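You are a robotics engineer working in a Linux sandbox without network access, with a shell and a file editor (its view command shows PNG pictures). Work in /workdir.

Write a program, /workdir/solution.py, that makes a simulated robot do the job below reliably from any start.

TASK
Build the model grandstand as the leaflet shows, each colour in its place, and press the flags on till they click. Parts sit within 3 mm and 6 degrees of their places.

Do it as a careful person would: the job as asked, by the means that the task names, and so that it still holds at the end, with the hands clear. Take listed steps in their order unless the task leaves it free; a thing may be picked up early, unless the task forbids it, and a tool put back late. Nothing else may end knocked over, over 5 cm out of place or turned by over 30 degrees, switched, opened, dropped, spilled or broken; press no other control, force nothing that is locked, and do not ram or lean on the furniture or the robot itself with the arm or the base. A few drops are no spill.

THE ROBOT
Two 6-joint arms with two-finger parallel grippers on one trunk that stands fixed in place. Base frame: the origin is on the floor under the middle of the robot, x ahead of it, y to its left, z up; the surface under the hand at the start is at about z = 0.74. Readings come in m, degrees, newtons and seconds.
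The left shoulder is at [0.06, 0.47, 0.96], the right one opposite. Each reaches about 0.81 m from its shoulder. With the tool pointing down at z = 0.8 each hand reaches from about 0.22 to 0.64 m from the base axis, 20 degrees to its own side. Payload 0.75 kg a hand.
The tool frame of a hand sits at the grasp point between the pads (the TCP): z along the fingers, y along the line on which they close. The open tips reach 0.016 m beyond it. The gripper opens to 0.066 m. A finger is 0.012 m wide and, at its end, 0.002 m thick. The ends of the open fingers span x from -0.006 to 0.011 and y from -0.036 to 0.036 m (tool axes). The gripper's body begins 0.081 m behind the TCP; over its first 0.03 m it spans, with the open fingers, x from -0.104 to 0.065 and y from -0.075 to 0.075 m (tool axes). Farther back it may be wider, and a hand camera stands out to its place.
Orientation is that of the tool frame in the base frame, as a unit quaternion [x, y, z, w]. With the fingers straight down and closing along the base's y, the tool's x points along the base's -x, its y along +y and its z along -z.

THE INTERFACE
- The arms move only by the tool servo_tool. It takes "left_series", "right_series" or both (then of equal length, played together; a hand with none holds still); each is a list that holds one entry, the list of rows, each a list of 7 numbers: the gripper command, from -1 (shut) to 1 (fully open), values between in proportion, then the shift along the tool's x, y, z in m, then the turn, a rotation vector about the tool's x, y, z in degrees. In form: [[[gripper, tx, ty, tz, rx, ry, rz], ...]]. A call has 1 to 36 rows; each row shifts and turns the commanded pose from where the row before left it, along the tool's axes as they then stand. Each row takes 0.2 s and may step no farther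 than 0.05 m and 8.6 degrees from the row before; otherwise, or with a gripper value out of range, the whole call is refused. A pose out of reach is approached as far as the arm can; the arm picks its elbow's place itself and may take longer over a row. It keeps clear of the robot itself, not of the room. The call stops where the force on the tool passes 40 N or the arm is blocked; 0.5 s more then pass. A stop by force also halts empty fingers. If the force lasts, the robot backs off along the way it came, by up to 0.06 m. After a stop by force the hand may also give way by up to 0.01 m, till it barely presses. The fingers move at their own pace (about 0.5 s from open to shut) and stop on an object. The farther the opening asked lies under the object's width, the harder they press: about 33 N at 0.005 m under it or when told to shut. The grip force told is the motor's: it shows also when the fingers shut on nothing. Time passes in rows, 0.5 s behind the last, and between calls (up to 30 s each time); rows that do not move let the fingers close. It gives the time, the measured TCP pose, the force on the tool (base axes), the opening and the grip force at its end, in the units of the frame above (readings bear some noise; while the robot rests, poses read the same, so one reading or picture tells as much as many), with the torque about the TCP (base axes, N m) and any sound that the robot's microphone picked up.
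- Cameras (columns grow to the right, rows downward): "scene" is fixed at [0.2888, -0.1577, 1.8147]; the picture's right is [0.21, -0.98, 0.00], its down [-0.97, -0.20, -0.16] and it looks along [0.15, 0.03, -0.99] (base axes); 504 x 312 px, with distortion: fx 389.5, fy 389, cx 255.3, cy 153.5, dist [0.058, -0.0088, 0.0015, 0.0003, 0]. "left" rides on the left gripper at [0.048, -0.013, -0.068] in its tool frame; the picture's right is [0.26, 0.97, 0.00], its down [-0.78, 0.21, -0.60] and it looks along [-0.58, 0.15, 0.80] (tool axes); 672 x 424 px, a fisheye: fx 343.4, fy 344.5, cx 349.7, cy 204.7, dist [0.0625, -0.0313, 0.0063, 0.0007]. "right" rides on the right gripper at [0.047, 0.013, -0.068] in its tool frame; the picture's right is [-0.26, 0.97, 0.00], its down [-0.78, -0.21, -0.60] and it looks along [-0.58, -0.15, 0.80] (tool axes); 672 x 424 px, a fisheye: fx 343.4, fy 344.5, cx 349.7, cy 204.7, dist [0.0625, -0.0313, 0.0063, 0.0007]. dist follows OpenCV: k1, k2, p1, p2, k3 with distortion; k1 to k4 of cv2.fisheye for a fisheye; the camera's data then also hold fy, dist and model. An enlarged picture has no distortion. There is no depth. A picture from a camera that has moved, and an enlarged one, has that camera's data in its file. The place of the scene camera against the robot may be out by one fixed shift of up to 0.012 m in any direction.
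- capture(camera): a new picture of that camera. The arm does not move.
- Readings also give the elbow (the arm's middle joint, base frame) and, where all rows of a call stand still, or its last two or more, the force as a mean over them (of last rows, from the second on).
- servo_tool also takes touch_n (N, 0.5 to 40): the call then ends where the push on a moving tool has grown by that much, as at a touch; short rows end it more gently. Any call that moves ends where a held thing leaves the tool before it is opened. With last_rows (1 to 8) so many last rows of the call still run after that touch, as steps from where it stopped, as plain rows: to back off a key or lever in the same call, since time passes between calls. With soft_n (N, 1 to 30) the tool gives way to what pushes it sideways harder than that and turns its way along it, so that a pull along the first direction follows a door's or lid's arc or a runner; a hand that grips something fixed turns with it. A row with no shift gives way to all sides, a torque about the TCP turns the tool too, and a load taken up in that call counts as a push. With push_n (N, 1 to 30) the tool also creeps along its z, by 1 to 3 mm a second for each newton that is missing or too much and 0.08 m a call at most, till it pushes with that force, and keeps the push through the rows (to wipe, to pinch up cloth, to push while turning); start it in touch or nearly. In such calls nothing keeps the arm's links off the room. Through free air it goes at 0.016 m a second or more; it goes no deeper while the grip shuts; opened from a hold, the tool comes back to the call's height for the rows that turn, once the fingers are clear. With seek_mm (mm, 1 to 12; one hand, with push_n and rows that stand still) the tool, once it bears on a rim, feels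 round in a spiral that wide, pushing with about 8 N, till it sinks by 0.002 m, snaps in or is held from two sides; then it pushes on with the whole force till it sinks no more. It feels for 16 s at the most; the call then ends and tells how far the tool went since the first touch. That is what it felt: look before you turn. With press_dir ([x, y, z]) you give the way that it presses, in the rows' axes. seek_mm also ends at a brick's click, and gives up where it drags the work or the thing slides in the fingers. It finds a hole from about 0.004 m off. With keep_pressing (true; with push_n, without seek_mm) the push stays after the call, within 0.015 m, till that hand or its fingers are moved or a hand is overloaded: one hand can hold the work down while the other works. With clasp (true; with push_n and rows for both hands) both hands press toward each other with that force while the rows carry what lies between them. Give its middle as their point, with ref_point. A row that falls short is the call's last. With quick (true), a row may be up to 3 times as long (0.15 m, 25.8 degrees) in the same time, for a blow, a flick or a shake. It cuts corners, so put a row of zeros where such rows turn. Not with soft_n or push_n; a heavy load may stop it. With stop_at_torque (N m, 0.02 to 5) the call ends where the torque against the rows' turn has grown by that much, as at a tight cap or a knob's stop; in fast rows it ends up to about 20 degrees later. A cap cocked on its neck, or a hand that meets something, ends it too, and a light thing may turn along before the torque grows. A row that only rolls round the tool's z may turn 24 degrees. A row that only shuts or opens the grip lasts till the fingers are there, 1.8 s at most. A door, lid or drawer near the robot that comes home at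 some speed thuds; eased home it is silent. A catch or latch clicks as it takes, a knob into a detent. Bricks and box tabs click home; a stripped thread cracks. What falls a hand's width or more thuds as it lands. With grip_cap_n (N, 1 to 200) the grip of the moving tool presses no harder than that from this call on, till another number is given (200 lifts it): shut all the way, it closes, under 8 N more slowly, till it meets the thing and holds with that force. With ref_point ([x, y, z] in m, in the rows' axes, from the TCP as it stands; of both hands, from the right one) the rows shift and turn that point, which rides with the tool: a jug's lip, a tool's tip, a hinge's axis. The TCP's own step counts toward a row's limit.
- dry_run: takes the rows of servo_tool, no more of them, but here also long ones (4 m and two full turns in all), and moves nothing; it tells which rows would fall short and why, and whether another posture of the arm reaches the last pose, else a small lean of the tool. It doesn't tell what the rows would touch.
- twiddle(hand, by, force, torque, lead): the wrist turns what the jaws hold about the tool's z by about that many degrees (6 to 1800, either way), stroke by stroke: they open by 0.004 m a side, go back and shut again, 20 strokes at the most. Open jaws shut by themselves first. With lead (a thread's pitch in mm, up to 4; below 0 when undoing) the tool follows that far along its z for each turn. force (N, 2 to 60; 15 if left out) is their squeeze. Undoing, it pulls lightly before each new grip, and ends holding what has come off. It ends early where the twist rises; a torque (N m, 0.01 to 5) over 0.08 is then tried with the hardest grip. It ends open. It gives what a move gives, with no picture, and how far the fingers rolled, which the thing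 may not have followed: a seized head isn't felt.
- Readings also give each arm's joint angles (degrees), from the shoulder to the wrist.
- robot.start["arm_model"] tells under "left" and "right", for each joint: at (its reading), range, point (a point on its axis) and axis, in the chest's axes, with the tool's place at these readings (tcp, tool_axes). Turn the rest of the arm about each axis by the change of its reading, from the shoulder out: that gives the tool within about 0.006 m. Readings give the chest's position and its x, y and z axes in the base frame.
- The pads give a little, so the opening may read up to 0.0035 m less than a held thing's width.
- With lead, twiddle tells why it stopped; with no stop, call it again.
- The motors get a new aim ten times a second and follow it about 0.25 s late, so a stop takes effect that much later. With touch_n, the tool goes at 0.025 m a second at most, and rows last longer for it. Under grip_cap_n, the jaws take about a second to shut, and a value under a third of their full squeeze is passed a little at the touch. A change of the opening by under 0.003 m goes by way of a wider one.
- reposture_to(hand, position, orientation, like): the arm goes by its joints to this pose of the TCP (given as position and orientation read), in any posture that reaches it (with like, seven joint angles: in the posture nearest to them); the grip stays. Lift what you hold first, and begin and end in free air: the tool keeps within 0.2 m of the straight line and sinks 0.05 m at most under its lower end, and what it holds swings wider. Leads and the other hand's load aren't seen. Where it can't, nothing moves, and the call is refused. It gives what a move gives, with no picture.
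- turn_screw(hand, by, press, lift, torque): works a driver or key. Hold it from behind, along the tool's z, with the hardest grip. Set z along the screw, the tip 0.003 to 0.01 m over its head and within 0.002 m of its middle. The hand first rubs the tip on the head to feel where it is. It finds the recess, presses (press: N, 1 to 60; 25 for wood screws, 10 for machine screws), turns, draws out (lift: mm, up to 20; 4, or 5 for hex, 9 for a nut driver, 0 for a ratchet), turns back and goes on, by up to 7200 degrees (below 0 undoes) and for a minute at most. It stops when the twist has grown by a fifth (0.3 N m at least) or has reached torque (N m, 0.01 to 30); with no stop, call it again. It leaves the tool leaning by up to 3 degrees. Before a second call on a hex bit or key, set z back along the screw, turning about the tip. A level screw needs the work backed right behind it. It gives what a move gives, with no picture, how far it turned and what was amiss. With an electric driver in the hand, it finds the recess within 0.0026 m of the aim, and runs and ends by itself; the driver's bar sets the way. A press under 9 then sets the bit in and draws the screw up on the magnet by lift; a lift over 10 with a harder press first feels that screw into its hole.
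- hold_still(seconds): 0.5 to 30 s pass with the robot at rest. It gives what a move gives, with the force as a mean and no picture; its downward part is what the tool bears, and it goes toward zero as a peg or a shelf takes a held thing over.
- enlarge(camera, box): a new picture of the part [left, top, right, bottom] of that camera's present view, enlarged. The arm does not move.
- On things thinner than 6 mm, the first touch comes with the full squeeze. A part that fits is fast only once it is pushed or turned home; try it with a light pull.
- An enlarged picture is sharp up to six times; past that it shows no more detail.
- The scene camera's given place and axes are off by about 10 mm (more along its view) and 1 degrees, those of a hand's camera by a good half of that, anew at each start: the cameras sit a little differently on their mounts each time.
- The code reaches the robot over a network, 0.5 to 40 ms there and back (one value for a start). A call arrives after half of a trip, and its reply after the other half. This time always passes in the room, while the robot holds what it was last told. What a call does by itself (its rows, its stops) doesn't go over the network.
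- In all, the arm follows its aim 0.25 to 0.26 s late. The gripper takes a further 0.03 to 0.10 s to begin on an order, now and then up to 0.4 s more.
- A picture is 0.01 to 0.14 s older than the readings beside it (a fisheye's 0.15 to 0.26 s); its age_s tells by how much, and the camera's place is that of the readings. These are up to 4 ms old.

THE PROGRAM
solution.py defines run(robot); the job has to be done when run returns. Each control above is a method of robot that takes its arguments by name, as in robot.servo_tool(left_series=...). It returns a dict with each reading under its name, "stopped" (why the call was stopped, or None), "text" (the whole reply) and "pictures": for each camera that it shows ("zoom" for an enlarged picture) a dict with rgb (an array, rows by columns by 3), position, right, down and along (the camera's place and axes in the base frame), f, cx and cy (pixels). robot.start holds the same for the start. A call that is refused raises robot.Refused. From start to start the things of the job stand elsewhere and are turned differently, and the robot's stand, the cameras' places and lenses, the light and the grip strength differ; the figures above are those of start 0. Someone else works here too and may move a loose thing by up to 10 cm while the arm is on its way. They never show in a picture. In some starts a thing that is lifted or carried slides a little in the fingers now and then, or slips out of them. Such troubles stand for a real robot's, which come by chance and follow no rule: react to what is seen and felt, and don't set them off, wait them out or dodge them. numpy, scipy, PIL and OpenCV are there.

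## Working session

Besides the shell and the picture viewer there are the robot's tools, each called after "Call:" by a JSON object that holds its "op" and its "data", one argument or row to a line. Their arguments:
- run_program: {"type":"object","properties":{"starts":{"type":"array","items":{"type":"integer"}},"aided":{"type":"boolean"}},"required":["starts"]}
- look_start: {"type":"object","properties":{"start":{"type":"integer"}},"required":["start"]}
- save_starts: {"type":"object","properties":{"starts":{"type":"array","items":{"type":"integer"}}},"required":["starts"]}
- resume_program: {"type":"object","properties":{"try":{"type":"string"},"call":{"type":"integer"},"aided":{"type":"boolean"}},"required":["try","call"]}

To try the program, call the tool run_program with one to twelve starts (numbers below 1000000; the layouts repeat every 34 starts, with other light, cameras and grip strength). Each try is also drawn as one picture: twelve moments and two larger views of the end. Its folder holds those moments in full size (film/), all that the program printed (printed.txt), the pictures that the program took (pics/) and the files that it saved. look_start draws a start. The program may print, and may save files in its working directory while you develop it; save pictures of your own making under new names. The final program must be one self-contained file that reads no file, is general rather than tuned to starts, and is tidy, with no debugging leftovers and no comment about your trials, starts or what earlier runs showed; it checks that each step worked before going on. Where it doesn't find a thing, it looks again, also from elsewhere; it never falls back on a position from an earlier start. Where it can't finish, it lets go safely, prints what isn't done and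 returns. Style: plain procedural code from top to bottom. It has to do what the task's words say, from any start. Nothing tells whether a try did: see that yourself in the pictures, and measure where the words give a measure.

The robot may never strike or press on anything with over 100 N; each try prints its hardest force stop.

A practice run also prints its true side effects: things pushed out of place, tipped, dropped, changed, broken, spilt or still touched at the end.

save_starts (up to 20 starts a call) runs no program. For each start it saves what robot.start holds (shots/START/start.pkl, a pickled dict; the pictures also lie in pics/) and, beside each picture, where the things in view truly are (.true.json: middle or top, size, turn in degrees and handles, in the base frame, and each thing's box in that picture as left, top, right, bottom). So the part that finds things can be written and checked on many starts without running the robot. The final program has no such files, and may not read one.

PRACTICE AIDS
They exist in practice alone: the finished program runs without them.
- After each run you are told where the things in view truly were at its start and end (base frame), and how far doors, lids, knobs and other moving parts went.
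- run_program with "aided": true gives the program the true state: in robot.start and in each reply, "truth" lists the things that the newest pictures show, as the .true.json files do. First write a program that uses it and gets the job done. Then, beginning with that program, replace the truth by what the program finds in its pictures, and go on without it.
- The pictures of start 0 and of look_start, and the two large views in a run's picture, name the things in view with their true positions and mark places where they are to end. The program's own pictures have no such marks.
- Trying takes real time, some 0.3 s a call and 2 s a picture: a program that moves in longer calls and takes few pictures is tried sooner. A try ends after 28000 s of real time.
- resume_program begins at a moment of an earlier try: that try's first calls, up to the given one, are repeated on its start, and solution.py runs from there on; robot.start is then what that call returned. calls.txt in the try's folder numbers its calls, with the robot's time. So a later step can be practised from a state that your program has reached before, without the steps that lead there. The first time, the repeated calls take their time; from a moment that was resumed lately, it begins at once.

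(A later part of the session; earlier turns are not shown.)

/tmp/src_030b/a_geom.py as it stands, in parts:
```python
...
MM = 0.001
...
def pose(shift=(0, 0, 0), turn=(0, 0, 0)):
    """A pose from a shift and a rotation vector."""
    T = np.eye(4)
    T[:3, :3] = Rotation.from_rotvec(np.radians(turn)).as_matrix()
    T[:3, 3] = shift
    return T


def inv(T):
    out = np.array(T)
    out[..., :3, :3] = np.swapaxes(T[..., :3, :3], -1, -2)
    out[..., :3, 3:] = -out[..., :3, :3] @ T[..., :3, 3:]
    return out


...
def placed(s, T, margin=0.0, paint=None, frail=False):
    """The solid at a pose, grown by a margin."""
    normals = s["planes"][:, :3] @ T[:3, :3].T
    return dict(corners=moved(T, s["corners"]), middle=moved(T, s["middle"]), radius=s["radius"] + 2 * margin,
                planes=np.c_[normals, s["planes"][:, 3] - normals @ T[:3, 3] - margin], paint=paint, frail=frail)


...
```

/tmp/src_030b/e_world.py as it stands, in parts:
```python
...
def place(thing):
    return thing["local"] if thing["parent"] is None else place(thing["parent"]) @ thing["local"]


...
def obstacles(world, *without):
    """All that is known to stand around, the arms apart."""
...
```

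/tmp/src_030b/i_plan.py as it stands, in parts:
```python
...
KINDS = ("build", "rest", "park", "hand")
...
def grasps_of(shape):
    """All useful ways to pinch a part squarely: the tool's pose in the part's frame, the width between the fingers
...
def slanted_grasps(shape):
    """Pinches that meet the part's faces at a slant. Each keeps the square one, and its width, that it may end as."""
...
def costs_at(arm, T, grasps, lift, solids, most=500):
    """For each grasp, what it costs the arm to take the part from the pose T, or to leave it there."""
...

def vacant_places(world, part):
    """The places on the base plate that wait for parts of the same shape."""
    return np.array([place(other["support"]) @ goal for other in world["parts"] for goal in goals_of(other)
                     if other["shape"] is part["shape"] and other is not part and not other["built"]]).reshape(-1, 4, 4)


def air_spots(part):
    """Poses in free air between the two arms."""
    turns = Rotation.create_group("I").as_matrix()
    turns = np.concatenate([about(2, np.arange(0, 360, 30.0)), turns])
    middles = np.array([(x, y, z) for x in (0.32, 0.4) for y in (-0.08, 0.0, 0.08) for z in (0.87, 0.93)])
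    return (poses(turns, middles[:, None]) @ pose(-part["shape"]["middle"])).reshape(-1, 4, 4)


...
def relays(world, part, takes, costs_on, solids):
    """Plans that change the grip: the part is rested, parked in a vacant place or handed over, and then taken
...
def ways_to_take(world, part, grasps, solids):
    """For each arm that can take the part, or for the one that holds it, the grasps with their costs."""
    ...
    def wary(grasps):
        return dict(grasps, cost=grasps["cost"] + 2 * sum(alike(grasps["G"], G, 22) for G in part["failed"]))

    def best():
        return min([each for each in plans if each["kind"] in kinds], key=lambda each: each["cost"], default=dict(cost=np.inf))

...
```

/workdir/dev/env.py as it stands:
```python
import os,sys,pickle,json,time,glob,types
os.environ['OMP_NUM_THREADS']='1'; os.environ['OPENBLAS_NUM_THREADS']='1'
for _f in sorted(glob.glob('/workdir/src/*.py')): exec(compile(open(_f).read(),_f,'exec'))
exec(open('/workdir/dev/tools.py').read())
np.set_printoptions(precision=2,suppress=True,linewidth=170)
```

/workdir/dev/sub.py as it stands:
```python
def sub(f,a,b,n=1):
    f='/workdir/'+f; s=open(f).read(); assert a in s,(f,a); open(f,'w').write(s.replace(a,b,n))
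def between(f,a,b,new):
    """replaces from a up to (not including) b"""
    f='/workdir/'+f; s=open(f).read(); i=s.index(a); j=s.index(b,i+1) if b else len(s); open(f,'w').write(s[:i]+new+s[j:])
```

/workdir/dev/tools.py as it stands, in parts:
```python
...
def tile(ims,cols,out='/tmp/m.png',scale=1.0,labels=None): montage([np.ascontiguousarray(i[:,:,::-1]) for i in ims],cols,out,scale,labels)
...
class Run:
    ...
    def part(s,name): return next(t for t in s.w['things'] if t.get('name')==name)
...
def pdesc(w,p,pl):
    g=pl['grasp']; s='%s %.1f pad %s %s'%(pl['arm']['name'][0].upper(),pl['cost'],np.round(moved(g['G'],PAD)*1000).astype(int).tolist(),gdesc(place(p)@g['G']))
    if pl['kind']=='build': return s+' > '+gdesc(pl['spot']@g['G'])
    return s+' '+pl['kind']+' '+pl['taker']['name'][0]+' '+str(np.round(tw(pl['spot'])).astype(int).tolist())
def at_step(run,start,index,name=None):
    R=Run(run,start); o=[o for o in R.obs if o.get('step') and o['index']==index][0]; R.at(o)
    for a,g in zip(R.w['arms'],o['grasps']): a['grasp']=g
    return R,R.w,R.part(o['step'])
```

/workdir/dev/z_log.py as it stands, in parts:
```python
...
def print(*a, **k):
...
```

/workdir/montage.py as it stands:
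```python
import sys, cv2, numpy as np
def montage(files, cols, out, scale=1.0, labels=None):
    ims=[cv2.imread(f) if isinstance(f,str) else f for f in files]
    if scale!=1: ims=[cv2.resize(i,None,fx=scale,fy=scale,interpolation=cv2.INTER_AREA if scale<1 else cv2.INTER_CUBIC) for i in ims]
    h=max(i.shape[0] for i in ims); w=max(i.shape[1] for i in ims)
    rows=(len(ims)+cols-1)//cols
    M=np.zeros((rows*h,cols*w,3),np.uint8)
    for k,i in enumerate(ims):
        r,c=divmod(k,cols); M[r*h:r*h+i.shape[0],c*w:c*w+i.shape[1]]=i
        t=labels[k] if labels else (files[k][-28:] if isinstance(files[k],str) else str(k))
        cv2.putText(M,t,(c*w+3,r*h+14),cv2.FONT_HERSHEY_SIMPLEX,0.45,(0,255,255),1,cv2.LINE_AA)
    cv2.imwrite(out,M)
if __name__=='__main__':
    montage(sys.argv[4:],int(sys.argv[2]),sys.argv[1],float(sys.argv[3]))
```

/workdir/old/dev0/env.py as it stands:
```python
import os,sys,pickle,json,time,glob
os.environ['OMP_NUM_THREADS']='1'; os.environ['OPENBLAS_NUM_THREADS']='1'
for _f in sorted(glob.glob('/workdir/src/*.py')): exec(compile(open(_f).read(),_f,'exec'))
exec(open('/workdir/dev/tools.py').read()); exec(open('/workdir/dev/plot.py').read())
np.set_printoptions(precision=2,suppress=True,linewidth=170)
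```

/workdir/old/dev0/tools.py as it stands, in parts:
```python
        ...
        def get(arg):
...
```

```bash
cd /workdir; cat src/e_world.py
```

```text
# ---------------------------------------------------------------- what is believed about the world
# Every thing has a pose in its parent's frame. One Kalman filter holds the errors of all these poses and of the arms.

FRICTION = np.array([0.16, 0.82, 0.28, 0.14, 0.14, 0.12])
WOBBLE = spread(1.8, 0.45)
SNUG = spread(0.2, 0.5)
CREEP = spread((0.2, 0.2, 0), (0, 0, 0.05))


def add_thing(world, parent, local, cov, **fields):
    first = len(world["cov"])
    world["cov"] = block_diag(world["cov"], cov)
    thing = dict(parent=parent, local=local, slot=slice(first, first + len(cov)), gain=np.eye(6), **fields)
    world["things"].append(thing)
    return thing


def place(thing):
    return thing["local"] if thing["parent"] is None else place(thing["parent"]) @ thing["local"]


def levers(world, thing):
    """The twist of a thing, in the robot's frame, per unit of each error."""
    H = np.zeros((6, len(world["cov"])))
    while thing is not None:
        H[:, thing["slot"]] = adjoint(place(thing)) @ thing["gain"]
        thing = thing["parent"]
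    return H


def relative(world, thing, other):
    """The twist of a thing against another, in its own frame, per unit of each error."""
    return adjoint(inv(place(thing))) @ (levers(world, thing) - levers(world, other))


def loosen(world, thing, cov):
    world["cov"][thing["slot"], thing["slot"]] += cov


def assume(world, thing, parent, local, cov):
    """Gives a thing a new pose and forgets the old one."""
    thing.update(parent=parent, local=local)
    world["cov"][thing["slot"]] = world["cov"][:, thing["slot"]] = 0
    loosen(world, thing, cov)


def attach(world, thing, parent):
    """From now on the thing moves with another parent."""
    F = np.eye(len(world["cov"]))
    F[thing["slot"]] = relative(world, thing, parent)
    world["cov"] = F @ world["cov"] @ F.T
    thing.update(local=inv(place(parent)) @ place(thing), parent=parent)


def spread_about(frame, shift_mm, turn_deg):
    """The covariance of a thing's twist, from standard deviations in a frame that has a pose in the thing's."""
    return adjoint(frame) @ spread(shift_mm, turn_deg) @ adjoint(frame).T


def locate(arm):
    """Sets the arm's pose, and how it depends on the arm's errors, from the joint readings."""
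    arm["local"] = true_tool(arm, arm["errors"])
    steps = [inv(arm["local"]) @ true_tool(arm, arm["errors"] + step) for step in np.eye(13) * 1e-5]
    arm["gain"] = np.array([twist_of(step) for step in steps]).T / 1e-5


def note(world, arm, reply):
    """Takes in a reply. What the arm's errors don't explain about the hand's pose fades as it moves on."""
    before, hand = arm["local"], arm["hand"]
    arm["reading"] = tool_reading(reply, arm["name"])
    arm["joints"], arm["width"] = joints_for(arm, arm["reading"])[0], reply[arm["name"] + "_width"]
    locate(arm)
    step = inv(before) @ arm["local"]
    kept = np.exp(-norm(step[:3, 3]) / 0.25 - norm(turn_of(step)) / 60 - 0.002)
    hand["local"] = from_twist(kept * twist_of(hand["local"]))
    world["cov"][hand["slot"]] *= kept
    world["cov"][:, hand["slot"]] *= kept
    loosen(world, hand, (1 - kept ** 2) * WOBBLE)


def add_arm(world, start, name):
    cov = np.diag(np.r_[[0.005] * 3, 1.0, 1.5, 1.5, 2.5, 2.5, 4, [0.7] * 4] ** 2)
    arm = add_thing(world, None, tool_reading(start, name), cov, errors=np.zeros(13), grip=1.0, held=None, grasp=None,
                    **arm_build(start, name))
    arm["lag"], arm["lag doubt"] = np.c_[np.zeros(6), FRICTION], np.array([np.diag([0.1, 0.2 * f]) ** 2 for f in FRICTION])
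    mount = inv(tool_reading(start, name)) @ camera_reading(start["pictures"][name])
    arm["hand"] = add_thing(world, arm, np.eye(4), WOBBLE)
    arm["camera"] = add_thing(world, arm["hand"], mount, spread((4, 4, 8), 0.6), white=np.array([0.04, -0.09, 5.1]))
    note(world, arm, start)
    arm["command"] = forward(arm, arm["joints"] + droop(arm, arm["joints"]))[0]
    return arm


def add_parts(world):
    """The parts in the leaflet's order, each with its place, and with its stand where it has one."""
    plate, parts = world["plate"], []

    def add(name, shape, paint, support, goal, stand=None, after=(), clicks=False):
        parts.append(add_thing(world, world["kit"], pose(np.r_[stand or (0, 0), MAT] * MM), spread(0.3, 1), name=name, shape=shape,
                               paint=paint, support=support, goal=pose(np.array(goal) * MM), after=after, clicks=clicks,
                               known=bool(stand), built=False, clicked=False, hints=[], steps=0, lay=np.eye(4), tried=np.eye(4), failed=[]))
        return parts[-1]

    frame, figure, board, post, flag = frame_shape(), figure_shape(), panel_shape(46, 32), post_shape(), flag_shape()
    for y, stand, name in zip(SLOTS[::-1], FRAME_STANDS, ("left", "middle", "right")):
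        add(name + " frame", frame, "wood", plate, (0, y, -SINK), stand)
    pegs = (-40, 40, -20)
    rows = [add(paint + " row", row_shape(pegs[k]), paint, plate, (26 * k - 26, 0, 28 + 17 * k - SINK), after=parts[:3])
            for k, paint in enumerate(("red", "white", "blue"))]
    for row, peg, paint in zip(rows, pegs, ("yellow", "green", "orange")):
        add(paint + " figure", figure, paint, row, (0, peg, 9), after=[row])
    add("wall", panel_shape(97, 100), "teal", plate, (53, 0, -SINK), WALL_STAND)
    for paint, y, stand in zip(("yellow", "green"), (51, -51), BOARD_STANDS):
        add(paint + " board", board, paint, plate, (-53, y, -SINK), stand)
    for corner, stand, name in zip(CORNERS, POST_STANDS, ("back left", "front left", "back right", "front right")):
        add(name + " post", post, "white", plate, (*corner, -SINK), stand)
    roof = add("roof", roof_shape(), "red", plate, (0, 0, 112 - SINK), after=parts[:])
    for y, name in ((81, "left"), (-81, "right")):
        add(name + " flag", flag, "white", roof, (0, y, 4), after=[roof], clicks=True)
    return parts


def make_world(robot):
    world = dict(robot=robot, cov=np.zeros((0, 0)), things=[], room=room_solids(),
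                 trunk=box((-150, 168), (-560, 560), (600, 890)), link=box((-38, 38), (-38, 38), (-30, 330)))
    world["arms"] = [add_arm(world, robot.start, name) for name in ("left", "right")]
    world["kit"] = add_thing(world, None, pose((0, 0, TABLE_TOP - TABLE * MM)), np.zeros((6, 6)),
                             name="kit", shape=kit_shape(), known=False)
    world["plate"] = add_thing(world, world["kit"], np.eye(4), CREEP, name="base plate", shape=plate_shape(), known=True)
    world["parts"] = add_parts(world)
    world["leaflet"] = add_thing(world, world["kit"], pose(np.array([180, 0, TABLE + 2]) * MM, (0, -62, 0)), np.zeros((6, 6)),
                                 name="leaflet", shape=leaflet_shape(), known=True)
    return world


def other_arm(world, arm):
    return world["arms"][arm is world["arms"][0]]


def gripper_solids(T, width, margin=0.0):
    return [placed(piece, T @ pose((0, side * width / 2, 0)), margin) for piece, side, _ in gripper()]


def arm_solids(world, arm, T, margin=0.0):
    """The gripper and the two links of an arm whose tool has the pose T."""
    _, elbow, wrist, axes = forward(arm, joints_for(arm, T)[0])
    solids = gripper_solids(T, arm["width"], margin)
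    for a, b in ((arm["shoulder"], elbow), (elbow, wrist)):
        z = unit(b - a)
        solids.append(placed(world["link"], poses(np.c_[np.cross(axes[0], z), axes[0], z], a), margin))
    return solids


def obstacles(world, *without):
    """All that is known to stand around, the arms apart."""
    if not world["kit"]["known"]:
        return [world["trunk"], box((150, 900), (-700, 700), (700, 880))]
    solids = [placed(world["trunk"], np.eye(4))] + [placed(s, place(world["kit"]), 0, paint) for s, paint in zip(world["room"], ("wood", "any"))]
    for thing in [world["kit"], world["plate"], world["leaflet"]] + world["parts"]:
        if thing["known"] and not any(thing is other for other in without):
            T, shape = place(thing), thing["shape"]
            frail = shape.get("frail") and not thing["built"]
            solids += [placed(s, T, 0, thing["paint"] if paint == "own" else paint, frail) for s, paint in zip(shape["bulk"], shape["paints"])]
    return solids


def standing(world, solids):
    """Those of the solids that rise above the mat."""
    floor = place(world["kit"])[2, 3] + (MAT + 2) * MM
    return [s for s in solids if s["corners"][:, 2].max() > floor]


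# ---------------------------------------------------------------- looking

def take_picture(world, arm, point=None, half=None):
    """A picture by the arm's camera: whole, or enlarged to about `half` on all sides of a point."""
    if point is None:
        pic = world["robot"].capture(camera=arm["name"])["pictures"][arm["name"]]
    else:
        whole, P = world["robot"].start["pictures"][arm["name"]], moved(inv(place(arm["camera"])), point)
        size = np.array(whole["rgb"].shape[1::-1])
        half = np.clip(half / norm(P) * whole["f"], 45, size[1] / 2 - 1)
        middle = np.clip(to_pixels(whole, P), half, size - half)
        frame = [int(v) for v in np.r_[middle - half, middle + half]]
        pic = world["robot"].enlarge(camera=arm["name"], box=frame)["pictures"]["zoom"]
    return dict(pic, camera=arm["camera"])


def view_of(world, pic, thing):
    """The picture, its camera's pose, and what may hide the thing in it."""
    blockers = standing(world, obstacles(world, thing)) if world["kit"]["known"] else []
    for arm in world["arms"]:
        if pic["camera"] is arm["camera"]:
            blockers += gripper_solids(place(arm["hand"]), arm["width"], 0.7 * MM)[:8]
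        else:
            blockers += arm_solids(world, arm, place(arm["hand"]), 1.5 * MM)
    return pic, place(pic["camera"]), blockers


def spread_in(world, thing, camera):
    """How the thing's twist against a camera depends on the errors, and its covariance."""
    H = relative(world, thing, camera)
    return H, H @ world["cov"] @ H.T + spread(0.04, 0.02)


def match(world, thing, pic, around=None):
    """Fits the thing to the picture, within what is believed about its pose and the camera's."""
    H, prior = spread_in(world, thing, pic["camera"])
    result = fit(view_of(world, pic, thing), thing["shape"], place(thing), prior, around)
    return dict(result, H=H, prior=prior, seen=inv(place(pic["camera"])) @ result["pose"])


def correct(world, change):
    """Takes a change of all the errors into the poses."""
    for thing in world["things"]:
        if "errors" in thing:
            thing["errors"] = thing["errors"] + change[thing["slot"]]
            locate(thing)
        else:
            thing["local"] = thing["local"] @ from_twist(change[thing["slot"]])


def learn(world, thing, camera, result):
    """The Kalman update by a fit."""
    gain = world["cov"] @ result["H"].T @ np.linalg.inv(result["prior"])
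    for _ in range(2):
        correct(world, gain @ twist_of(inv(place(thing)) @ place(camera) @ result["seen"]))
    cov = world["cov"] - gain @ (result["prior"] - result["cov"]) @ gain.T
    world["cov"] = (cov + cov.T) / 2


def learn_height(world, part, point, rise):
    """The Kalman update by a touch, which shows a point of the part to lie so much higher over its support."""
    up = place(part)[2, :3]
    h = np.r_[up, np.cross(point, up)] @ relative(world, part, part["support"])
    gain = world["cov"] @ h / (h @ world["cov"] @ h + (0.15 * MM) ** 2)
    correct(world, gain * rise)
    world["cov"] = world["cov"] - np.outer(gain, h @ world["cov"])


def weigh(world, sightings, doubts):
    """Takes in sightings of one moment, each a thing and a picture. If one fits badly, they are tried again with each
    doubt: things with more spread of their poses. A try counts by the edges that it matches beyond chance, less a
    handicap for straying from what was believed, which is small for a loose part. Gives the fits of the best try."""
    def belief():
        return world["cov"].copy(), [dict(each) for each in world["things"]]

    def believe(cov, things):
        world["cov"] = cov.copy()
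        for each, fields in zip(world["things"], things):
            each.update(fields)

    def attempt(order):
        results = []
        for thing, pic in order:
            result = match(world, thing, pic)
            if result["count"] >= 30:
                results.append(dict(result, thing=thing, pic=pic, weight=min(result["count"], 200)))
                if result["score"] > 0.4:
                    learn(world, thing, pic["camera"], result)
        gaps = [twist_of(inv(place(thing)) @ place(pic["camera"]) @ seen) for (thing, pic), seen in zip(sightings, expected)]
        strain = max(gap @ np.linalg.solve(prior, gap) for gap, prior in zip(gaps, priors))
        return dict(results=results, matched=sum(result["weight"] * (result["score"] - 0.35) for result in results),
                    weight=sum(result["weight"] for result in results), handicap=firmness * np.log1p(min(strain, 1500) / 10), belief=belief())

    def merit(one):
        return one["matched"] / max(first["weight"], one["weight"], 100) - one["handicap"]

    firmness = 0.05 if sightings[0][0].get("built", True) else 0.003
    expected = [inv(place(pic["camera"])) @ place(thing) for thing, pic in sightings]
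    priors = [spread_in(world, thing, pic["camera"])[1] for thing, pic in sightings]
    before = belief()
    best = first = attempt(sightings)
    for doubt in doubts:
        if any(result["score"] < 0.6 or result["strain"] > 25 for result in best["results"]):
            shown = [(result["thing"], result["pic"]) for result in first["results"]]
            for k in range(len(shown)):
                believe(*before)
                for thing, cov in doubt:
                    loosen(world, thing, cov)
                other = attempt(shown[k:] + shown[:k])
                best = other if other["matched"] > 0 and merit(other) > merit(best) + 0.04 * (best is first) else best
    believe(*best["belief"])
    return best["results"]


def observe(world, thing, pics, doubt=None):
    """Measures a thing in pictures. Gives how well it fits, from 0 to 1, or None where too little of it shows."""
    results = weigh(world, [(thing, pic) for pic in pics], [] if doubt is None else [[(thing, doubt)]])
    return np.mean([result["score"] for result in results]) if results else None


def find_plate(world, pic):
    """Searches a picture for the base plate all around its believed place, in case it has been pushed far."""
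    plate, doubt = world["plate"], spread((12, 12, 2), (0.6, 0.6, 5))
    view, steps = view_of(world, pic, plate), np.linspace(-0.09, 0.09, 7)
    fits = [fit(view, plate["shape"], place(plate) @ pose((x, y, 0)), doubt) for x in steps for y in steps]
    best = max(fits, key=lambda result: explained(view, plate["shape"], result["pose"]))
    if best["score"] > 0.6 and best["count"] > 200:
        flat = twist_of(inv(place(world["kit"])) @ best["pose"]) * (1, 1, 0, 0, 0, 1)
        assume(world, plate, world["kit"], from_twist(flat), spread((3, 3, 0), (0, 0, 1)))
        observe(world, plate, [pic])


def observe_kit(world, pic, *built):
    """Measures the base plate, the mat and some built parts, first the one that shows most. The plate may have slid."""
    plate, hand = world["plate"], (pic["camera"]["parent"], spread(5, 1.2))
    things = sorted((plate, world["kit"], *built),
                    key=lambda thing: -len(visible_edges(view_of(world, pic, thing), thing["shape"], place(thing), 500)[0]))
    results = weigh(world, [(thing, pic) for thing in things], [[hand], [hand, (plate, spread((7, 7, 0), (0, 0, 2)))]])
    if any(result["thing"] is plate and result["count"] > 200 and result["score"] < 0.33 for result in results):
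        find_plate(world, take_picture(world, pic["camera"]["parent"]["parent"]))


def observe_fingers(world, arm, pic):
    """Finds the camera's place on the hand from the outline of the open fingers."""
    hand, camera = arm["hand"], arm["camera"]
    H = relative(world, hand, camera)
    prior = H @ world["cov"] @ H.T + spread((0.7, 0.2, 0.7), 0.2)
    result = fit((pic, place(camera), []), finger_tips(arm["width"]), place(hand), prior)
    if result["score"] > 0.5:
        learn(world, hand, camera, dict(result, H=H, prior=prior, seen=inv(place(camera)) @ result["pose"]))
    return result["score"] > 0.5
```

```bash
cd /workdir; sed -n 90,120p dev/tools.py; python - <<'E'
exec(open('/workdir/dev/env.py').read())
ims=[cv2.imread('runs/032_start21/film/%s'%f)[:,:,::-1] for f in ('00_0s.png','07_563s.png')]+[cv2.imread('runs/032_start24/film/'+sorted(os.listdir('runs/032_start24/film'))[k])[:,:,::-1] for k in (0,-1)]
print([i.shape for i in ims])
tile(ims,2)
E
```

```text
def pdesc(w,p,pl):
    g=pl['grasp']; s='%s %.1f pad %s %s'%(pl['arm']['name'][0].upper(),pl['cost'],np.round(moved(g['G'],PAD)*1000).astype(int).tolist(),gdesc(place(p)@g['G']))
    if pl['kind']=='build': return s+' > '+gdesc(pl['spot']@g['G'])
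    return s+' '+pl['kind']+' '+pl['taker']['name'][0]+' '+str(np.round(tw(pl['spot'])).astype(int).tolist())
def at_step(run,start,index,name=None):
    R=Run(run,start); o=[o for o in R.obs if o.get('step') and o['index']==index][0]; R.at(o)
    for a,g in zip(R.w['arms'],o['grasps']): a['grasp']=g
    return R,R.w,R.part(o['step'])
[(400, 640, 3), (400, 640, 3), (400, 640, 3), (400, 640, 3)]
```

View /tmp/m.png

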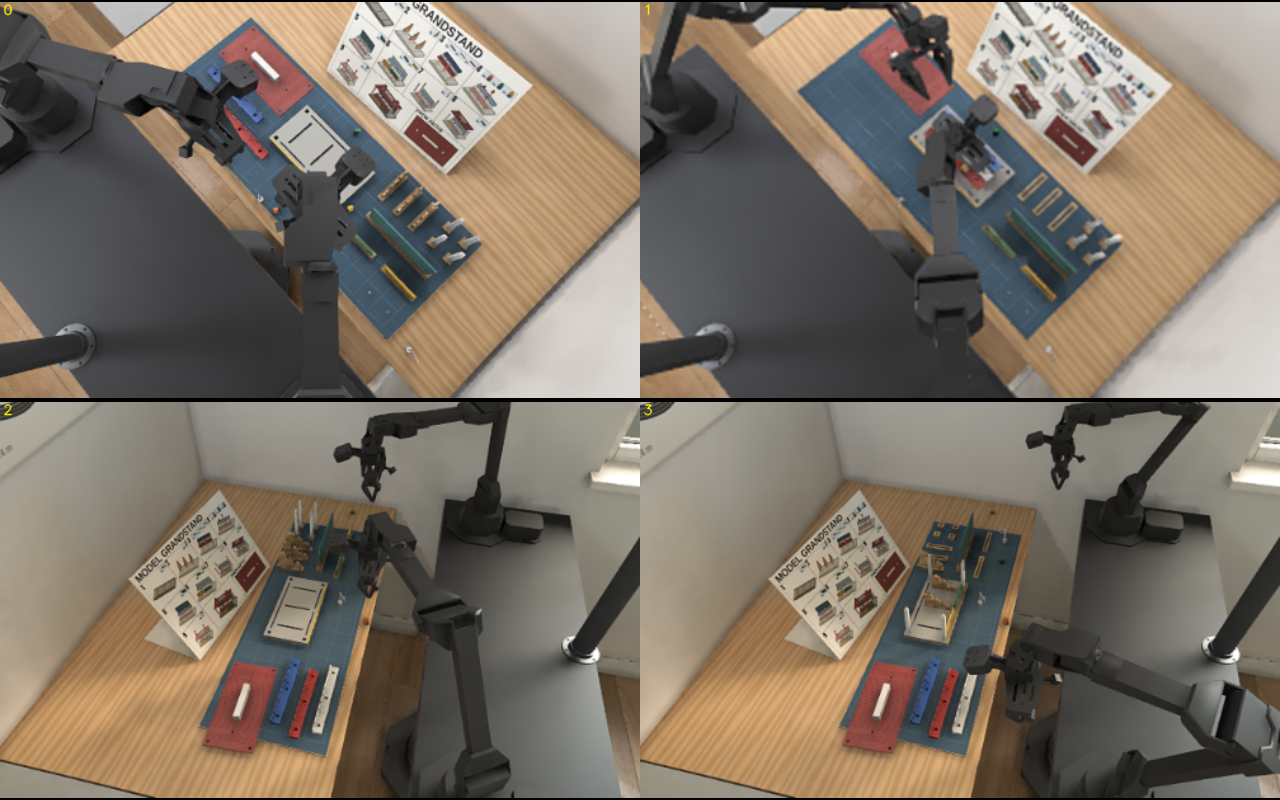

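```bash
cd /workdir; rm -rf /tmp/src_032; cp -r src /tmp/src_032; grep -n "goals_of\|find_again\|def lose\|def survey" src/*.py; sed -n '/^def lose/,/^$/p;/^def find_again/,/^$/p;/^def survey/,/^$/p;/^def ground/,/^$/p' src/h_*.py; cat src/c_arm.py
```

```text
src/h_find.py:268:def survey(world, wanted):
src/h_hunt.py:162:def lose(world, part):
src/h_hunt.py:190:def find_again(world, part):
src/i_plan.py:134:def goals_of(part):
src/i_plan.py:156:    return np.array([place(other["support"]) @ goal for other in world["parts"] for goal in goals_of(other)
src/i_plan.py:238:    goals = [place(part["support"]) @ goal for goal in goals_of(part)]
src/j_job.py:305:        find_again(world, part)
def ground(world, point):
    """The height, in the kit's frame, of the plate, the mat or the table under a point of that frame."""
    solids = placed(world["plate"]["shape"]["solids"][0], world["plate"]["local"]), world["kit"]["shape"]["solids"][0]
    return next((s["corners"][:, 2].max() for s in solids if depth_in(s, np.r_[point[:2], s["middle"][2]]) > 0), TABLE * MM)

def survey(world, wanted):
    """Looks over the table, from ever new sides, till the wanted parts and all other loose ones are found."""
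    patches = (("right", (-210, -70), (-230, 60)), ("left", (-210, 130), (140, 420)), ("right", (-210, -30), (-540, -200)),
               ("right", (0, 190), (-520, -160)), ("left", (-210, 130), (-120, 140)))
    sights = [[] for _ in patches]
    for distance in (0.36, 0.3, 0.25):
        for (name, xs, ys), before in zip(patches, sights):
            missing = [part for part in world["parts"] if not part["known"]]
            if not any(part is each for part in missing for each in wanted):
                return
            arm = world["arms"][name == "right"]
            points = moved(place(world["kit"]), np.array(list(itertools.product(np.linspace(*xs, 5), np.linspace(*ys, 7), [MAT + 15]))) * MM)
            if go_and_see(world, arm, points, distance, (75, 88, 60, 48), [], before):
                before.append(unit(points.mean(0) - place(arm["camera"])[:3, 3]))
                spot_parts(world, arm, missing)

def lose(world, part):
    """Notes that a part is no longer where it was believed to be."""
    attach(world, part, world["kit"])
    part.update(known=False, built=False, hints=[moved(part["local"], part["shape"]["middle"])])

def find_again(world, part):
    """Hunts for a part wherever there is a hint of it, and looks over the whole table for it."""
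    before = part["local"]
    for arm in world["arms"]:
        go_home(world, arm)
    for last in (False, True):
        for _ in range(3):
            if part["hints"] and not part["known"]:
                hint = part["hints"][0]
                part["hints"] = [other for other in part["hints"] if norm(other - hint) > 0.06]
                hunt(world, part, moved(place(world["kit"]), hint))
        if not part["known"] and not last:
            survey(world, [part])
    part["steps"] += 0 if part["known"] else 3
    need(part["known"], f"the {part['name']} is not to be seen")
    if part["shape"]["panel"]:
        turn_right_way(world, part, before)


# ---------------------------------------------------------------- the arms

def about(axis, degrees):
    """Rotation matrices about the x, y or z axis (0, 1, 2)."""
    angle = np.radians(degrees)
    R = np.zeros(np.shape(angle) + (3, 3))
    i, j = (axis + 1) % 3, (axis + 2) % 3
    R[..., axis, axis] = 1
    R[..., i, i] = R[..., j, j] = np.cos(angle)
    R[..., j, i], R[..., i, j] = np.sin(angle), -np.sin(angle)
    return R


def poses(rotations, shifts):
    T = np.zeros(np.broadcast_shapes(rotations.shape[:-2], np.shape(shifts)[:-1]) + (4, 4))
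    T[..., :3, :3], T[..., :3, 3], T[..., 3, 3] = rotations, shifts, 1
    return T


def tool_reading(reply, name):
    return poses(Rotation.from_quat(reply[name + "_orientation"]).as_matrix(), reply[name + "_position"])


def camera_reading(pic):
    return poses(Rotation.from_matrix(np.c_[pic["right"], pic["down"], pic["along"]]).as_matrix(), pic["position"])


def arm_build(start, name):
    """The lengths and limits of an arm."""
    model = start["arm_model"][name]
    points = np.array(model["point"] + [model["tcp"]])
    upper = points[3] - points[1]
    outward = np.cross(model["axis"][1], UP)
    return dict(name=name, side=model["axis"][0][2], shoulder=points[1] + start["chest position"],
                upper=norm(upper), bend=np.degrees(np.arctan2(upper @ outward, upper[2])) - model["at"][1],
                fore=norm(points[5] - points[3]), stem=norm(points[7] - points[5]),
                limits=np.delete(model["range"], 2, axis=0))


def forward(arm, q):
    """Tool poses, elbows, wrists and the axes of the four loaded joints, for joint angles."""
    q = np.asarray(q, float) * (arm["side"], 1, 1, arm["side"], 1, arm["side"])
    waist = about(2, q[..., 0])
    fore = waist @ about(1, q[..., 1] + q[..., 2])
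    rolled = fore @ about(2, q[..., 3])
    tool = rolled @ about(1, q[..., 4]) @ about(2, q[..., 5])
    elbow = arm["shoulder"] + arm["upper"] * (waist @ about(1, q[..., 1] + arm["bend"]))[..., 2]
    wrist = elbow + arm["fore"] * fore[..., 2]
    axes = waist[..., 1], waist[..., 1], arm["side"] * fore[..., 2], rolled[..., 1]
    return poses(tool, wrist + arm["stem"] * tool[..., 2]), elbow, wrist, axes


def joints_for(arm, T):
    """Joint angles for tool poses, and by how many degrees they keep off the arm's limits."""
    reach = T[..., :3, 3] - arm["stem"] * T[..., :3, 2] - arm["shoulder"]
    out, far = np.hypot(reach[..., 0], reach[..., 1]), np.linalg.norm(reach, axis=-1)
    a, b = arm["upper"], arm["fore"]
    waist = np.degrees(np.arctan2(reach[..., 1], reach[..., 0]))
    line = np.degrees(np.arctan2(out, reach[..., 2]))
    upper = line - np.degrees(np.arccos(np.clip((a * a + far * far - b * b) / (2 * a * far), -1, 1)))
    fore = line + np.degrees(np.arccos(np.clip((b * b + far * far - a * a) / (2 * b * far), -1, 1)))
    R = np.swapaxes(about(2, waist) @ about(1, fore), -1, -2) @ T[..., :3, :3]
    roll = np.degrees(np.arctan2(R[..., 1, 2], R[..., 0, 2]))
    pitch = np.degrees(np.arccos(np.clip(R[..., 2, 2], -1, 1)))
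    spin = np.degrees(np.arctan2(R[..., 2, 1], -R[..., 2, 0]))
    side, lift = arm["side"], upper - arm["bend"]
    q = np.stack([side * waist, lift, fore - lift, side * roll, pitch, side * spin], -1)
    room = np.minimum(q - arm["limits"][:, 0], arm["limits"][:, 1] - q).min(-1) - 4
    return q, np.minimum.reduce([room, fore - upper - 14, pitch - 12, 110 - np.abs(roll), (out - 0.15) * 200])


def joint_errors(arm, q, errors):
    """By how much the joints truly stand off their readings: an offset, and a sag under the arm's weight."""
    T, elbow, wrist, axes = forward(arm, q)
    levers = (wrist - arm["shoulder"]) / 0.4, (wrist - elbow) / 0.3, T[..., :3, 2], T[..., :3, 2]
    sag = np.zeros(np.shape(q))
    sag[..., 1:5] = errors[9:] * np.stack([np.cross(lever, axis)[..., 2] for lever, axis in zip(levers, axes)], -1)
    return errors[3:9] + sag


def true_tool(arm, errors):
    """Where the tool truly is, if the arm has these errors: a shift of its root (3), offsets (6) and sags (4)."""
    return pose(errors[:3]) @ forward(arm, arm["joints"] + joint_errors(arm, arm["joints"], errors))[0]


def readings_for(arm, T):
    """The joint readings at which the tool truly has the poses T."""
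    q = joints_for(arm, pose(-arm["errors"][:3]) @ T @ inv(arm["hand"]["local"]))[0]
    return q - joint_errors(arm, q - joint_errors(arm, q, arm["errors"]), arm["errors"])


def within_reach(arm, T, pivot):
    """The tool pose, tilted about a point by as little as keeps the arm off its full stretch."""
    wrist = moved(T, (0, 0, -arm["stem"]))
    axis = unit(np.cross(wrist - pivot, arm["shoulder"] - wrist))
    Ts = np.array([pose(pivot, angle * axis) @ pose(-pivot) @ T for angle in np.arange(0, 15, 0.2)])
    q = readings_for(arm, Ts)
    return Ts[np.argmax(np.minimum(arm["limits"][1, 1] - 2 - q[:, 1], q[:, 2] - arm["bend"] - 13).clip(None, 0))]


def droop(arm, q):
    """How far the commands must lie off the joints to bear the arm's weight."""
    out = np.zeros(np.shape(q))
    out[..., 1] = -1.2 * np.sin(np.radians(q[..., 1] + arm["bend"]))
    out[..., 2] = -0.5 * np.sin(np.radians(q[..., 1] + q[..., 2]))
    return out
```

```bash
cd /workdir; python - <<'E'
exec(open('/workdir/dev/sub.py').read())
sub('src/i_plan.py','''def goals_of(part):
    return [part["goal"] @ pose(turn=(0, 0, turn)) for turn in part["shape"]["turns"]]
''','''def seat(part):
    """The pose in which a part is to end, even if its support is yet to be built."""
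    support = part["support"]
    return (place(support) if support.get("built", True) else seat(support)) @ part["goal"]


def goals_of(part):
    return [seat(part) @ pose(turn=(0, 0, turn)) for turn in part["shape"]["turns"]]


def to_come(world, part):
    """The parts that are yet to be built before this one, and their solids as they will then stand."""
    parts = [each for each in itertools.takewhile(lambda each: each is not part, world["parts"]) if not each["built"]]
    return parts, [placed(s, seat(each)) for each in parts for s in each["shape"]["bulk"]]
''')
sub('src/i_plan.py','''np.array([place(other["support"]) @ goal for other in world["parts"] for goal in goals_of(other)
                     if''','''np.array([goal for other in world["parts"] for goal in goals_of(other)
                     if''')
sub('src/i_plan.py','''    goals = [place(part["support"]) @ goal for goal in goals_of(part)]
    takes, plans = ways_to_take(world, part, grasps, solids), []
''','''    goals, takes, plans = goals_of(part), ways_to_take(world, part, grasps, solids), []
''')
E
sed -n '/^def placed/,/^$/p' src/a_geom.py; sed -n '/^def plan(/,$p' src/i_plan.py
```

```text
def placed(s, T, margin=0.0, paint=None, frail=False):
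    """The solid at a pose, grown by a margin."""
    normals = s["planes"][:, :3] @ T[:3, :3].T
    return dict(corners=moved(T, s["corners"]), middle=moved(T, s["middle"]), radius=s["radius"] + 2 * margin,
                planes=np.c_[normals, s["planes"][:, 3] - normals @ T[:3, 3] - margin], paint=paint, frail=frail)

def plan(world, part, good_enough, kinds=KINDS):
    """How to get a part on toward its place: the arm and the grasp that take it, the spot to bring it to, and the
    cost, which is infinite if there is no way. Unless it can go straight there at a cost that is good enough,
    changes of grip are weighed too, after them slanted grasps, and last any move that leaves it easier to take."""
    def wary(grasps):
        return dict(grasps, cost=grasps["cost"] + 2 * sum(alike(grasps["G"], G, 22) for G in part["failed"]))

    def best():
        return min([each for each in plans if each["kind"] in kinds], key=lambda each: each["cost"], default=dict(cost=np.inf))

    grasps, solids, lift = wary(grasps_of(part["shape"])), obstacles(world, part), lift_of(part)
    goals, takes, plans = goals_of(part), ways_to_take(world, part, grasps, solids), []
    for (arm, own), goal in itertools.product(takes, goals):
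        cost = own["cost"] + costs_at(arm, goal, own, lift, solids, 200)
        plans.append(dict(cost=cost.min(), arm=arm, grasp=some(own, cost.argmin()), spot=goal, kind="build"))
    socketed = not part["shape"]["stands"] and part["parent"] is world["kit"] and place(part)[2, 2] > 0.9
    if best()["cost"] > good_enough:
        placing = grasps["cost"] + [np.min([costs_at(arm, goal, grasps, lift, solids, 400) for goal in goals], 0) for arm in world["arms"]]
        plans += relays(world, part, takes, placing, solids)
        if best()["cost"] > 18 and part["parent"] is world["kit"] and not socketed:
            slanted = ways_to_take(world, part, wary(slanted_grasps(part["shape"])), solids)
            plans += relays(world, part, slanted, placing, solids)
            takes += slanted
    if best()["cost"] > (20 if part["shape"]["stands"] else 30) and not socketed:
        handy = np.where((grasps["G"][:, 2, 2] < -0.6) | (not part["shape"]["stands"]), 12 + grasps["cost"], np.inf)
        plans += relays(world, part, takes, [handy] * 2, solids)
    return best()
```

```bash
cd /workdir; grep -h "PLAN.* park" runs/02[5-9]*/log.txt runs/03*/log.txt | awk '{print $4,$5,$6}' | sort | uniq -c;  grep -h "PLAN.* \(rest\|hand\)" runs/02[5-9]*/log.txt runs/03*/log.txt | sed -E 's/.*PLAN ([a-z ]+) (left|right) [0-9].* (rest|hand) .*/\1 \3/' | sort | uniq -c
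```

```text
     56 back left post
      1 back right post
      2 front left post
     71 left frame right
      2 middle frame right
     24 yellow figure right
      3 back left post hand
      6 back left post rest
     24 blue row rest
      2 front left post hand
     16 front left post rest
      5 front right post rest
      2 green figure hand
     15 green figure rest
      2 left flag hand
     37 left flag rest
      6 left frame hand
     64 orange figure rest
     14 red row hand
     14 red row rest
     49 right flag rest
      2 roof rest
      6 white row hand
     20 white row rest
      4 yellow board hand
     39 yellow figure rest
```

```bash
cd /workdir; python - <<'E'
exec(open('/workdir/dev/sub.py').read())
between('src/i_plan.py','def vacant_places','def air_spots','''def vacant_places(world, part):
    """The places in the model that wait for parts of the same shape, unless those click on."""
    others = [each for each in world["parts"] if each["shape"] is part["shape"] and each is not part and not each["clicks"]]
    return np.array([goals_of(each) for each in others if each["support"].get("built", True) and not each["built"]]).reshape(-1, 4, 4)


''')
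sub('src/i_plan.py','''def plan(world, part, good_enough, kinds=KINDS):''','''def shut_in(world, part):
    """Whether a loose part will be much harder to take once the parts before it are built."""
    parts, solids = to_come(world, part)
    now, later = (min((own["cost"].min() for _, own in ways_to_take(world, part, grasps_of(part["shape"]), around)), default=np.inf)
                  for around in (obstacles(world, part), obstacles(world, part, *parts) + solids))
    return later > now + 4


def plan(world, part, good_enough, kinds=KINDS):''')
sub('src/i_plan.py','''    if best()["cost"] > good_enough:
        placing = grasps["cost"] + [np.min([costs_at(arm, goal, grasps, lift, solids, 400) for goal in goals], 0) for arm in world["arms"]]
        plans += relays(world, part, takes, placing, solids)
        if best()["cost"] > 18 and part["parent"] is world["kit"] and not socketed:
            slanted = ways_to_take(world, part, wary(slanted_grasps(part["shape"])), solids)
            plans += relays(world, part, slanted, placing, solids)
''','''    later = solids + to_come(world, part)[1] * part["shape"]["frail"]
    if best()["cost"] > good_enough:
        placing = grasps["cost"] + [np.min([costs_at(arm, goal, grasps, lift, later, 400) for goal in goals], 0) for arm in world["arms"]]
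        plans += relays(world, part, takes, placing, later)
        if best()["cost"] > 18 and part["parent"] is world["kit"] and not socketed:
            slanted = ways_to_take(world, part, wary(slanted_grasps(part["shape"])), solids)
            plans += relays(world, part, slanted, placing, later)
''')
sub('src/i_plan.py','''plans += relays(world, part, takes, [handy] * 2, solids)''','''plans += relays(world, part, takes, [handy] * 2, later)''')
E
cat > dev/t_shut.py <<'E'
exec(open('/workdir/dev/env.py').read())
for a in sys.argv[1:]:
    run,start=map(int,a.split(':'))
    R=Run(run,start); idx=[o['index'] for o in R.obs if o.get('step')][0]
    R,w,_=at_step(run,start,idx)
    for p in w['parts']:
        if p['shape']['frail'] and p['known']:
            t=time.time(); parts,sol=to_come(w,p)
            now,later=(min((own["cost"].min() for _, own in ways_to_take(w, p, grasps_of(p["shape"]), around)), default=np.inf) for around in (obstacles(w, p), obstacles(w, p, *parts) + sol))
            s=''
            if later>now+1.5:
                pl=plan(w,p,0,['rest']); s=pdesc(w,p,pl) if np.isfinite(pl['cost']) else 'NONE'
                if np.isfinite(pl['cost']): s+=' kit '+str(((inv(place(w['kit']))@pl['spot'])[:3,3]/MM).round())
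            if later>now+0.5 or not np.isfinite(now): print(start,'x %.2f'%place(w['kit'])[0,3],p['name'],(p['local'][:3,3]/MM).round(),'%.1f -> %.1f'%(now,later),s,'%.0fs'%(time.time()-t),flush=True)
E
(python dev/t_shut.py 32:21 32:31 32:20 32:22 32:23 32:24 > /tmp/a.txt 2>&1 &  python dev/t_shut.py 32:25 32:26 32:27 32:28 32:29 32:30 > /tmp/b.txt 2>&1; wait); cat /tmp/a.txt /tmp/b.txt; ls runs | tail -60 | tr '\n' ' '
```

```text
Traceback (most recent call last):
  File "/workdir/dev/t_shut.py", line 12, in <module>
    pl=plan(w,p,0,['rest']); s=pdesc(w,p,pl) if np.isfinite(pl['cost']) else 'NONE'
  File "/workdir/src/i_plan.py", line 263, in plan
    later = solids + to_come(world, part)[1] * part["shape"]["frail"]
                     ~~~~~~~~~~~~~~~~~~~~~~~~^~~~~~~~~~~~~~~~~~~~~~~~
TypeError: can't multiply sequence by non-int of type 'numpy.bool'
Traceback (most recent call last):
  File "/workdir/dev/t_shut.py", line 12, in <module>
    pl=plan(w,p,0,['rest']); s=pdesc(w,p,pl) if np.isfinite(pl['cost']) else 'NONE'
  File "/workdir/src/i_plan.py", line 263, in plan
    later = solids + to_come(world, part)[1] * part["shape"]["frail"]
                     ~~~~~~~~~~~~~~~~~~~~~~~~^~~~~~~~~~~~~~~~~~~~~~~~
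TypeError: can't multiply sequence by non-int of type 'numpy.bool'
024_start4 024_start6 025_start14 026_start1 026_start10 026_start11 026_start12 026_start15 026_start16 026_start17 026_start18 026_start19 026_start2 026_start7 026_start8 027_start34 027_start35 027_start37 027_start38 027_start40 027_start41 027_start42 027_start45 027_start47 027_start49 028_start1 029_start36 029_start37 029_start39 029_start41 029_start43 029_start44 029_start46 029_start47 029_start48 029_start50 030_start51 030_start52 030_start53 030_start68 030_start69 030_start72 030_start73 030_start74 030_start75 030_start79 031_start107 031_start113 032_start20 032_start21 032_start22 032_start23 032_start24 032_start25 032_start26 032_start27 032_start28 032_start29 032_start30 032_start31 
```

```bash
cd /workdir; python - <<'E'
exec(open('/workdir/dev/sub.py').read())
sub('src/i_plan.py',''' * part["shape"]["frail"]
    if best''','''
    if best''')
E
(python dev/t_shut.py 32:21 32:31 32:20 32:22 32:23 32:24 29:36 29:37 29:39 29:41 29:43 29:44 29:46 29:47 29:48 29:50 > /tmp/a.txt 2>&1 &  python dev/t_shut.py 32:25 32:26 32:27 32:28 32:29 32:30 30:51 30:52 30:53 30:68 30:69 30:72 30:74 30:79 27:49 > /tmp/b.txt 2>&1; wait); cat /tmp/a.txt /tmp/b.txt
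```

```text
21 x 0.47 green figure [108. -15. -19.] 1.9 -> inf R 5.9 pad [0, 0, 17] tilt 30 az 38 rest r [353, -241, 746, 0, 0, -60] kit [-118. -221.  -18.] 5s
Traceback (most recent call last):
  File "/workdir/dev/t_shut.py", line 4, in <module>
    R=Run(run,start); idx=[o['index'] for o in R.obs if o.get('step')][0]
                          ~~~~~~~~~~~~~~~~~~~~~~~~~~~~~~~~~~~~~~~~~~~~^^^
IndexError: list index out of range
26 x 0.47 orange figure [ 108. -107.  -16.] 1.4 -> 3.0 R 5.4 pad [0, 0, 17] tilt 15 az 38 rest r [307, -194, 746, 0, 0, -150] kit [-163. -166.  -18.] 3s
29 x 0.47 yellow figure [ 150. -342.  -17.] inf -> inf  1s
29 x 0.47 left flag [  15. -207.  -18.] inf -> 1.3  1s
51 x 0.47 right flag [  90. -532.  -24.] inf -> 2.1  0s
68 x 0.52 left flag [-121. -189.  -17.] 0.8 -> 2.3 R 6.7 pad [0, 0, 8] tilt 0 az -88 rest r [348, -347, 746, 0, 0, 90] kit [-170. -272.  -18.] 4s
69 x 0.42 left flag [ 161. -406.  -17.] inf -> 6.4  1s
69 x 0.42 right flag [ 162. -406.  -17.] inf -> 1.4  0s
74 x 0.53 left flag [ -25. -165.  -17.] 1.8 -> inf R 7.7 pad [-2, 0, 9] tilt 30 az -92 rest r [409, -112, 746, 0, 0, 0] kit [-120.    8.  -18.] 3s
49 x 0.47 orange figure [   9. -320.  -16.] inf -> inf  0s
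```

```bash
cd /workdir; (python dev/t_shut.py 32:20 32:22 32:23 32:24 29:36 29:37 29:39 29:41 > /tmp/a.txt 2>&1 &  python dev/t_shut.py 29:43 29:44 29:46 29:47 29:48 29:50 31:107 31:113 > /tmp/b.txt 2>&1; wait); cat /tmp/a.txt /tmp/b.txt; grep "flag" runs/030_start74/log.txt | grep "PLAN\|TROUBLE\|STEP" | cut -c1-170; grep "yellow fig" runs/032_start29/log.txt | grep "PLAN\|TROUBLE\|STEP" | cut -c1-170
```

```text
20 x 0.52 left flag [-129.  -61.  -19.] 1.1 -> 1.9  1s
20 x 0.52 right flag [  81. -470.  -25.] inf -> 1.3  0s
22 x 0.47 orange figure [118. -98. -18.] 1.1 -> 9.7 R 5.0 pad [0, 0, 14] tilt 29 az 5 rest r [311, -248, 746, 0, 0, -60] kit [-159. -221.  -18.] 5s
22 x 0.47 left flag [  36. -537.  -23.] inf -> 4.7  1s
23 x 0.47 green figure [  32. -309.  -16.] inf -> inf  0s
24 x 0.56 left flag [-120.  -60.  -17.] 1.0 -> 1.9  1s
41 x 0.47 yellow figure [  73. -331.  -17.] inf -> 2.5  2s
43 x 0.47 left flag [ 198. -337.  -24.] inf -> 2.7  1s
43 x 0.47 right flag [ 153. -420.  -17.] inf -> 1.5  0s
44 x 0.47 right flag [ -45. -253.  -18.] inf -> 2.4  0s
46 x 0.47 right flag [ -97. -115.  -18.] 0.9 -> inf R 4.9 pad [0, 0, 8] tilt 0 az 176 rest r [347, -285, 746, 0, 0, 0] kit [-120. -208.  -18.] 3s
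47 x 0.52 orange figure [ 142. -324.  -15.] inf -> inf  0s
47 x 0.52 left flag [  -6. -172.  -17.] 1.7 -> 5.8 R 8.1 pad [0, 0, 8] tilt 30 az -83 rest l [361, 95, 746, 0, 0, -30] kit [-155.  168.  -18.] 3s
48 x 0.53 orange figure [ 141. -384.  -22.] inf -> inf  0s
48 x 0.53 right flag [-114. -111.  -17.] 0.8 -> 1.7  0s
50 x 0.47 right flag [ 219. -336.  -25.] inf -> 2.4  0s
113 x 0.47 yellow figure [ 154. -330.  -17.] inf -> inf  1s
 271  430.9 STEP yellow figure
 271  430.9 PLAN yellow figure NONE
 271  430.9 PLAN yellow figure right 20.9 pad [ 0.5  4.5 16.6] w 10.0 tilt 16 az 22 rest [ 309. -114.  754.   88.   24.   24.] 
 271  430.9 PLAN yellow figure right 20.9 pad [ 0.5  4.5 16.6] w 10.0 tilt 16 az 22 rest [ 309. -114.  754.   88.   24.   24.] 
 271  430.9 PLAN yellow figure right 20.9 pad [ 0.5  4.5 16.6] w 10.0 tilt 16 az 22 rest [ 309. -114.  754.   88.   24.   24.] 
 271  430.9 PLAN yellow figure right 20.9 pad [ 0.5  4.5 16.6] w 10.0 tilt 16 az 22 rest [ 309. -114.  754.   88.   24.   24.] 
 271  430.9 PLAN yellow figure right 21.9 pad [ 0.5  3.  16.6] w 10.0 tilt 1 az 26 rest [ 309. -114.  754.   88.   24.   24.] 
 271  430.9 PLAN yellow figure NONE
 291  507.2 STEP yellow figure
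 291  507.2 PLAN yellow figure right 21.9 pad [ 0.5  3.  16.6] w 10.0 tilt 1 az 26 rest [ 309. -114.  754.   88.   24.   24.] 
 303  534.0 PLAN yellow figure right 18.6 pad [ 0.6   3.14 16.81] w 10.0 tilt 0 az 16 rest [ 309. -114.  754.   88.   24.   24.] 
 311  554.5 STEP yellow figure
 311  554.5 PLAN yellow figure right 8.4 pad [ 0.5  3.  18.1] w 10.0 tilt 45 az 120 rest [ 318. -287.  746.    0.    0.   31.] 
 322  577.8 PLAN yellow figure right 9.1 pad [ 0.5   3.13 19.25] w 10.0 tilt 45 az 119 rest [ 357. -179.  746.    0.    0.   31.] 
 330  599.2 STEP yellow figure
 330  599.2 PLAN yellow figure right 1.7 pad [ 0.5   0.   14.35] w 15.0 tilt 0 az 178 build  
 340  613.7 PLAN yellow figure right 0.9 pad [-0.43  0.   14.86] w 15.0 tilt 0 az -136 build  
```

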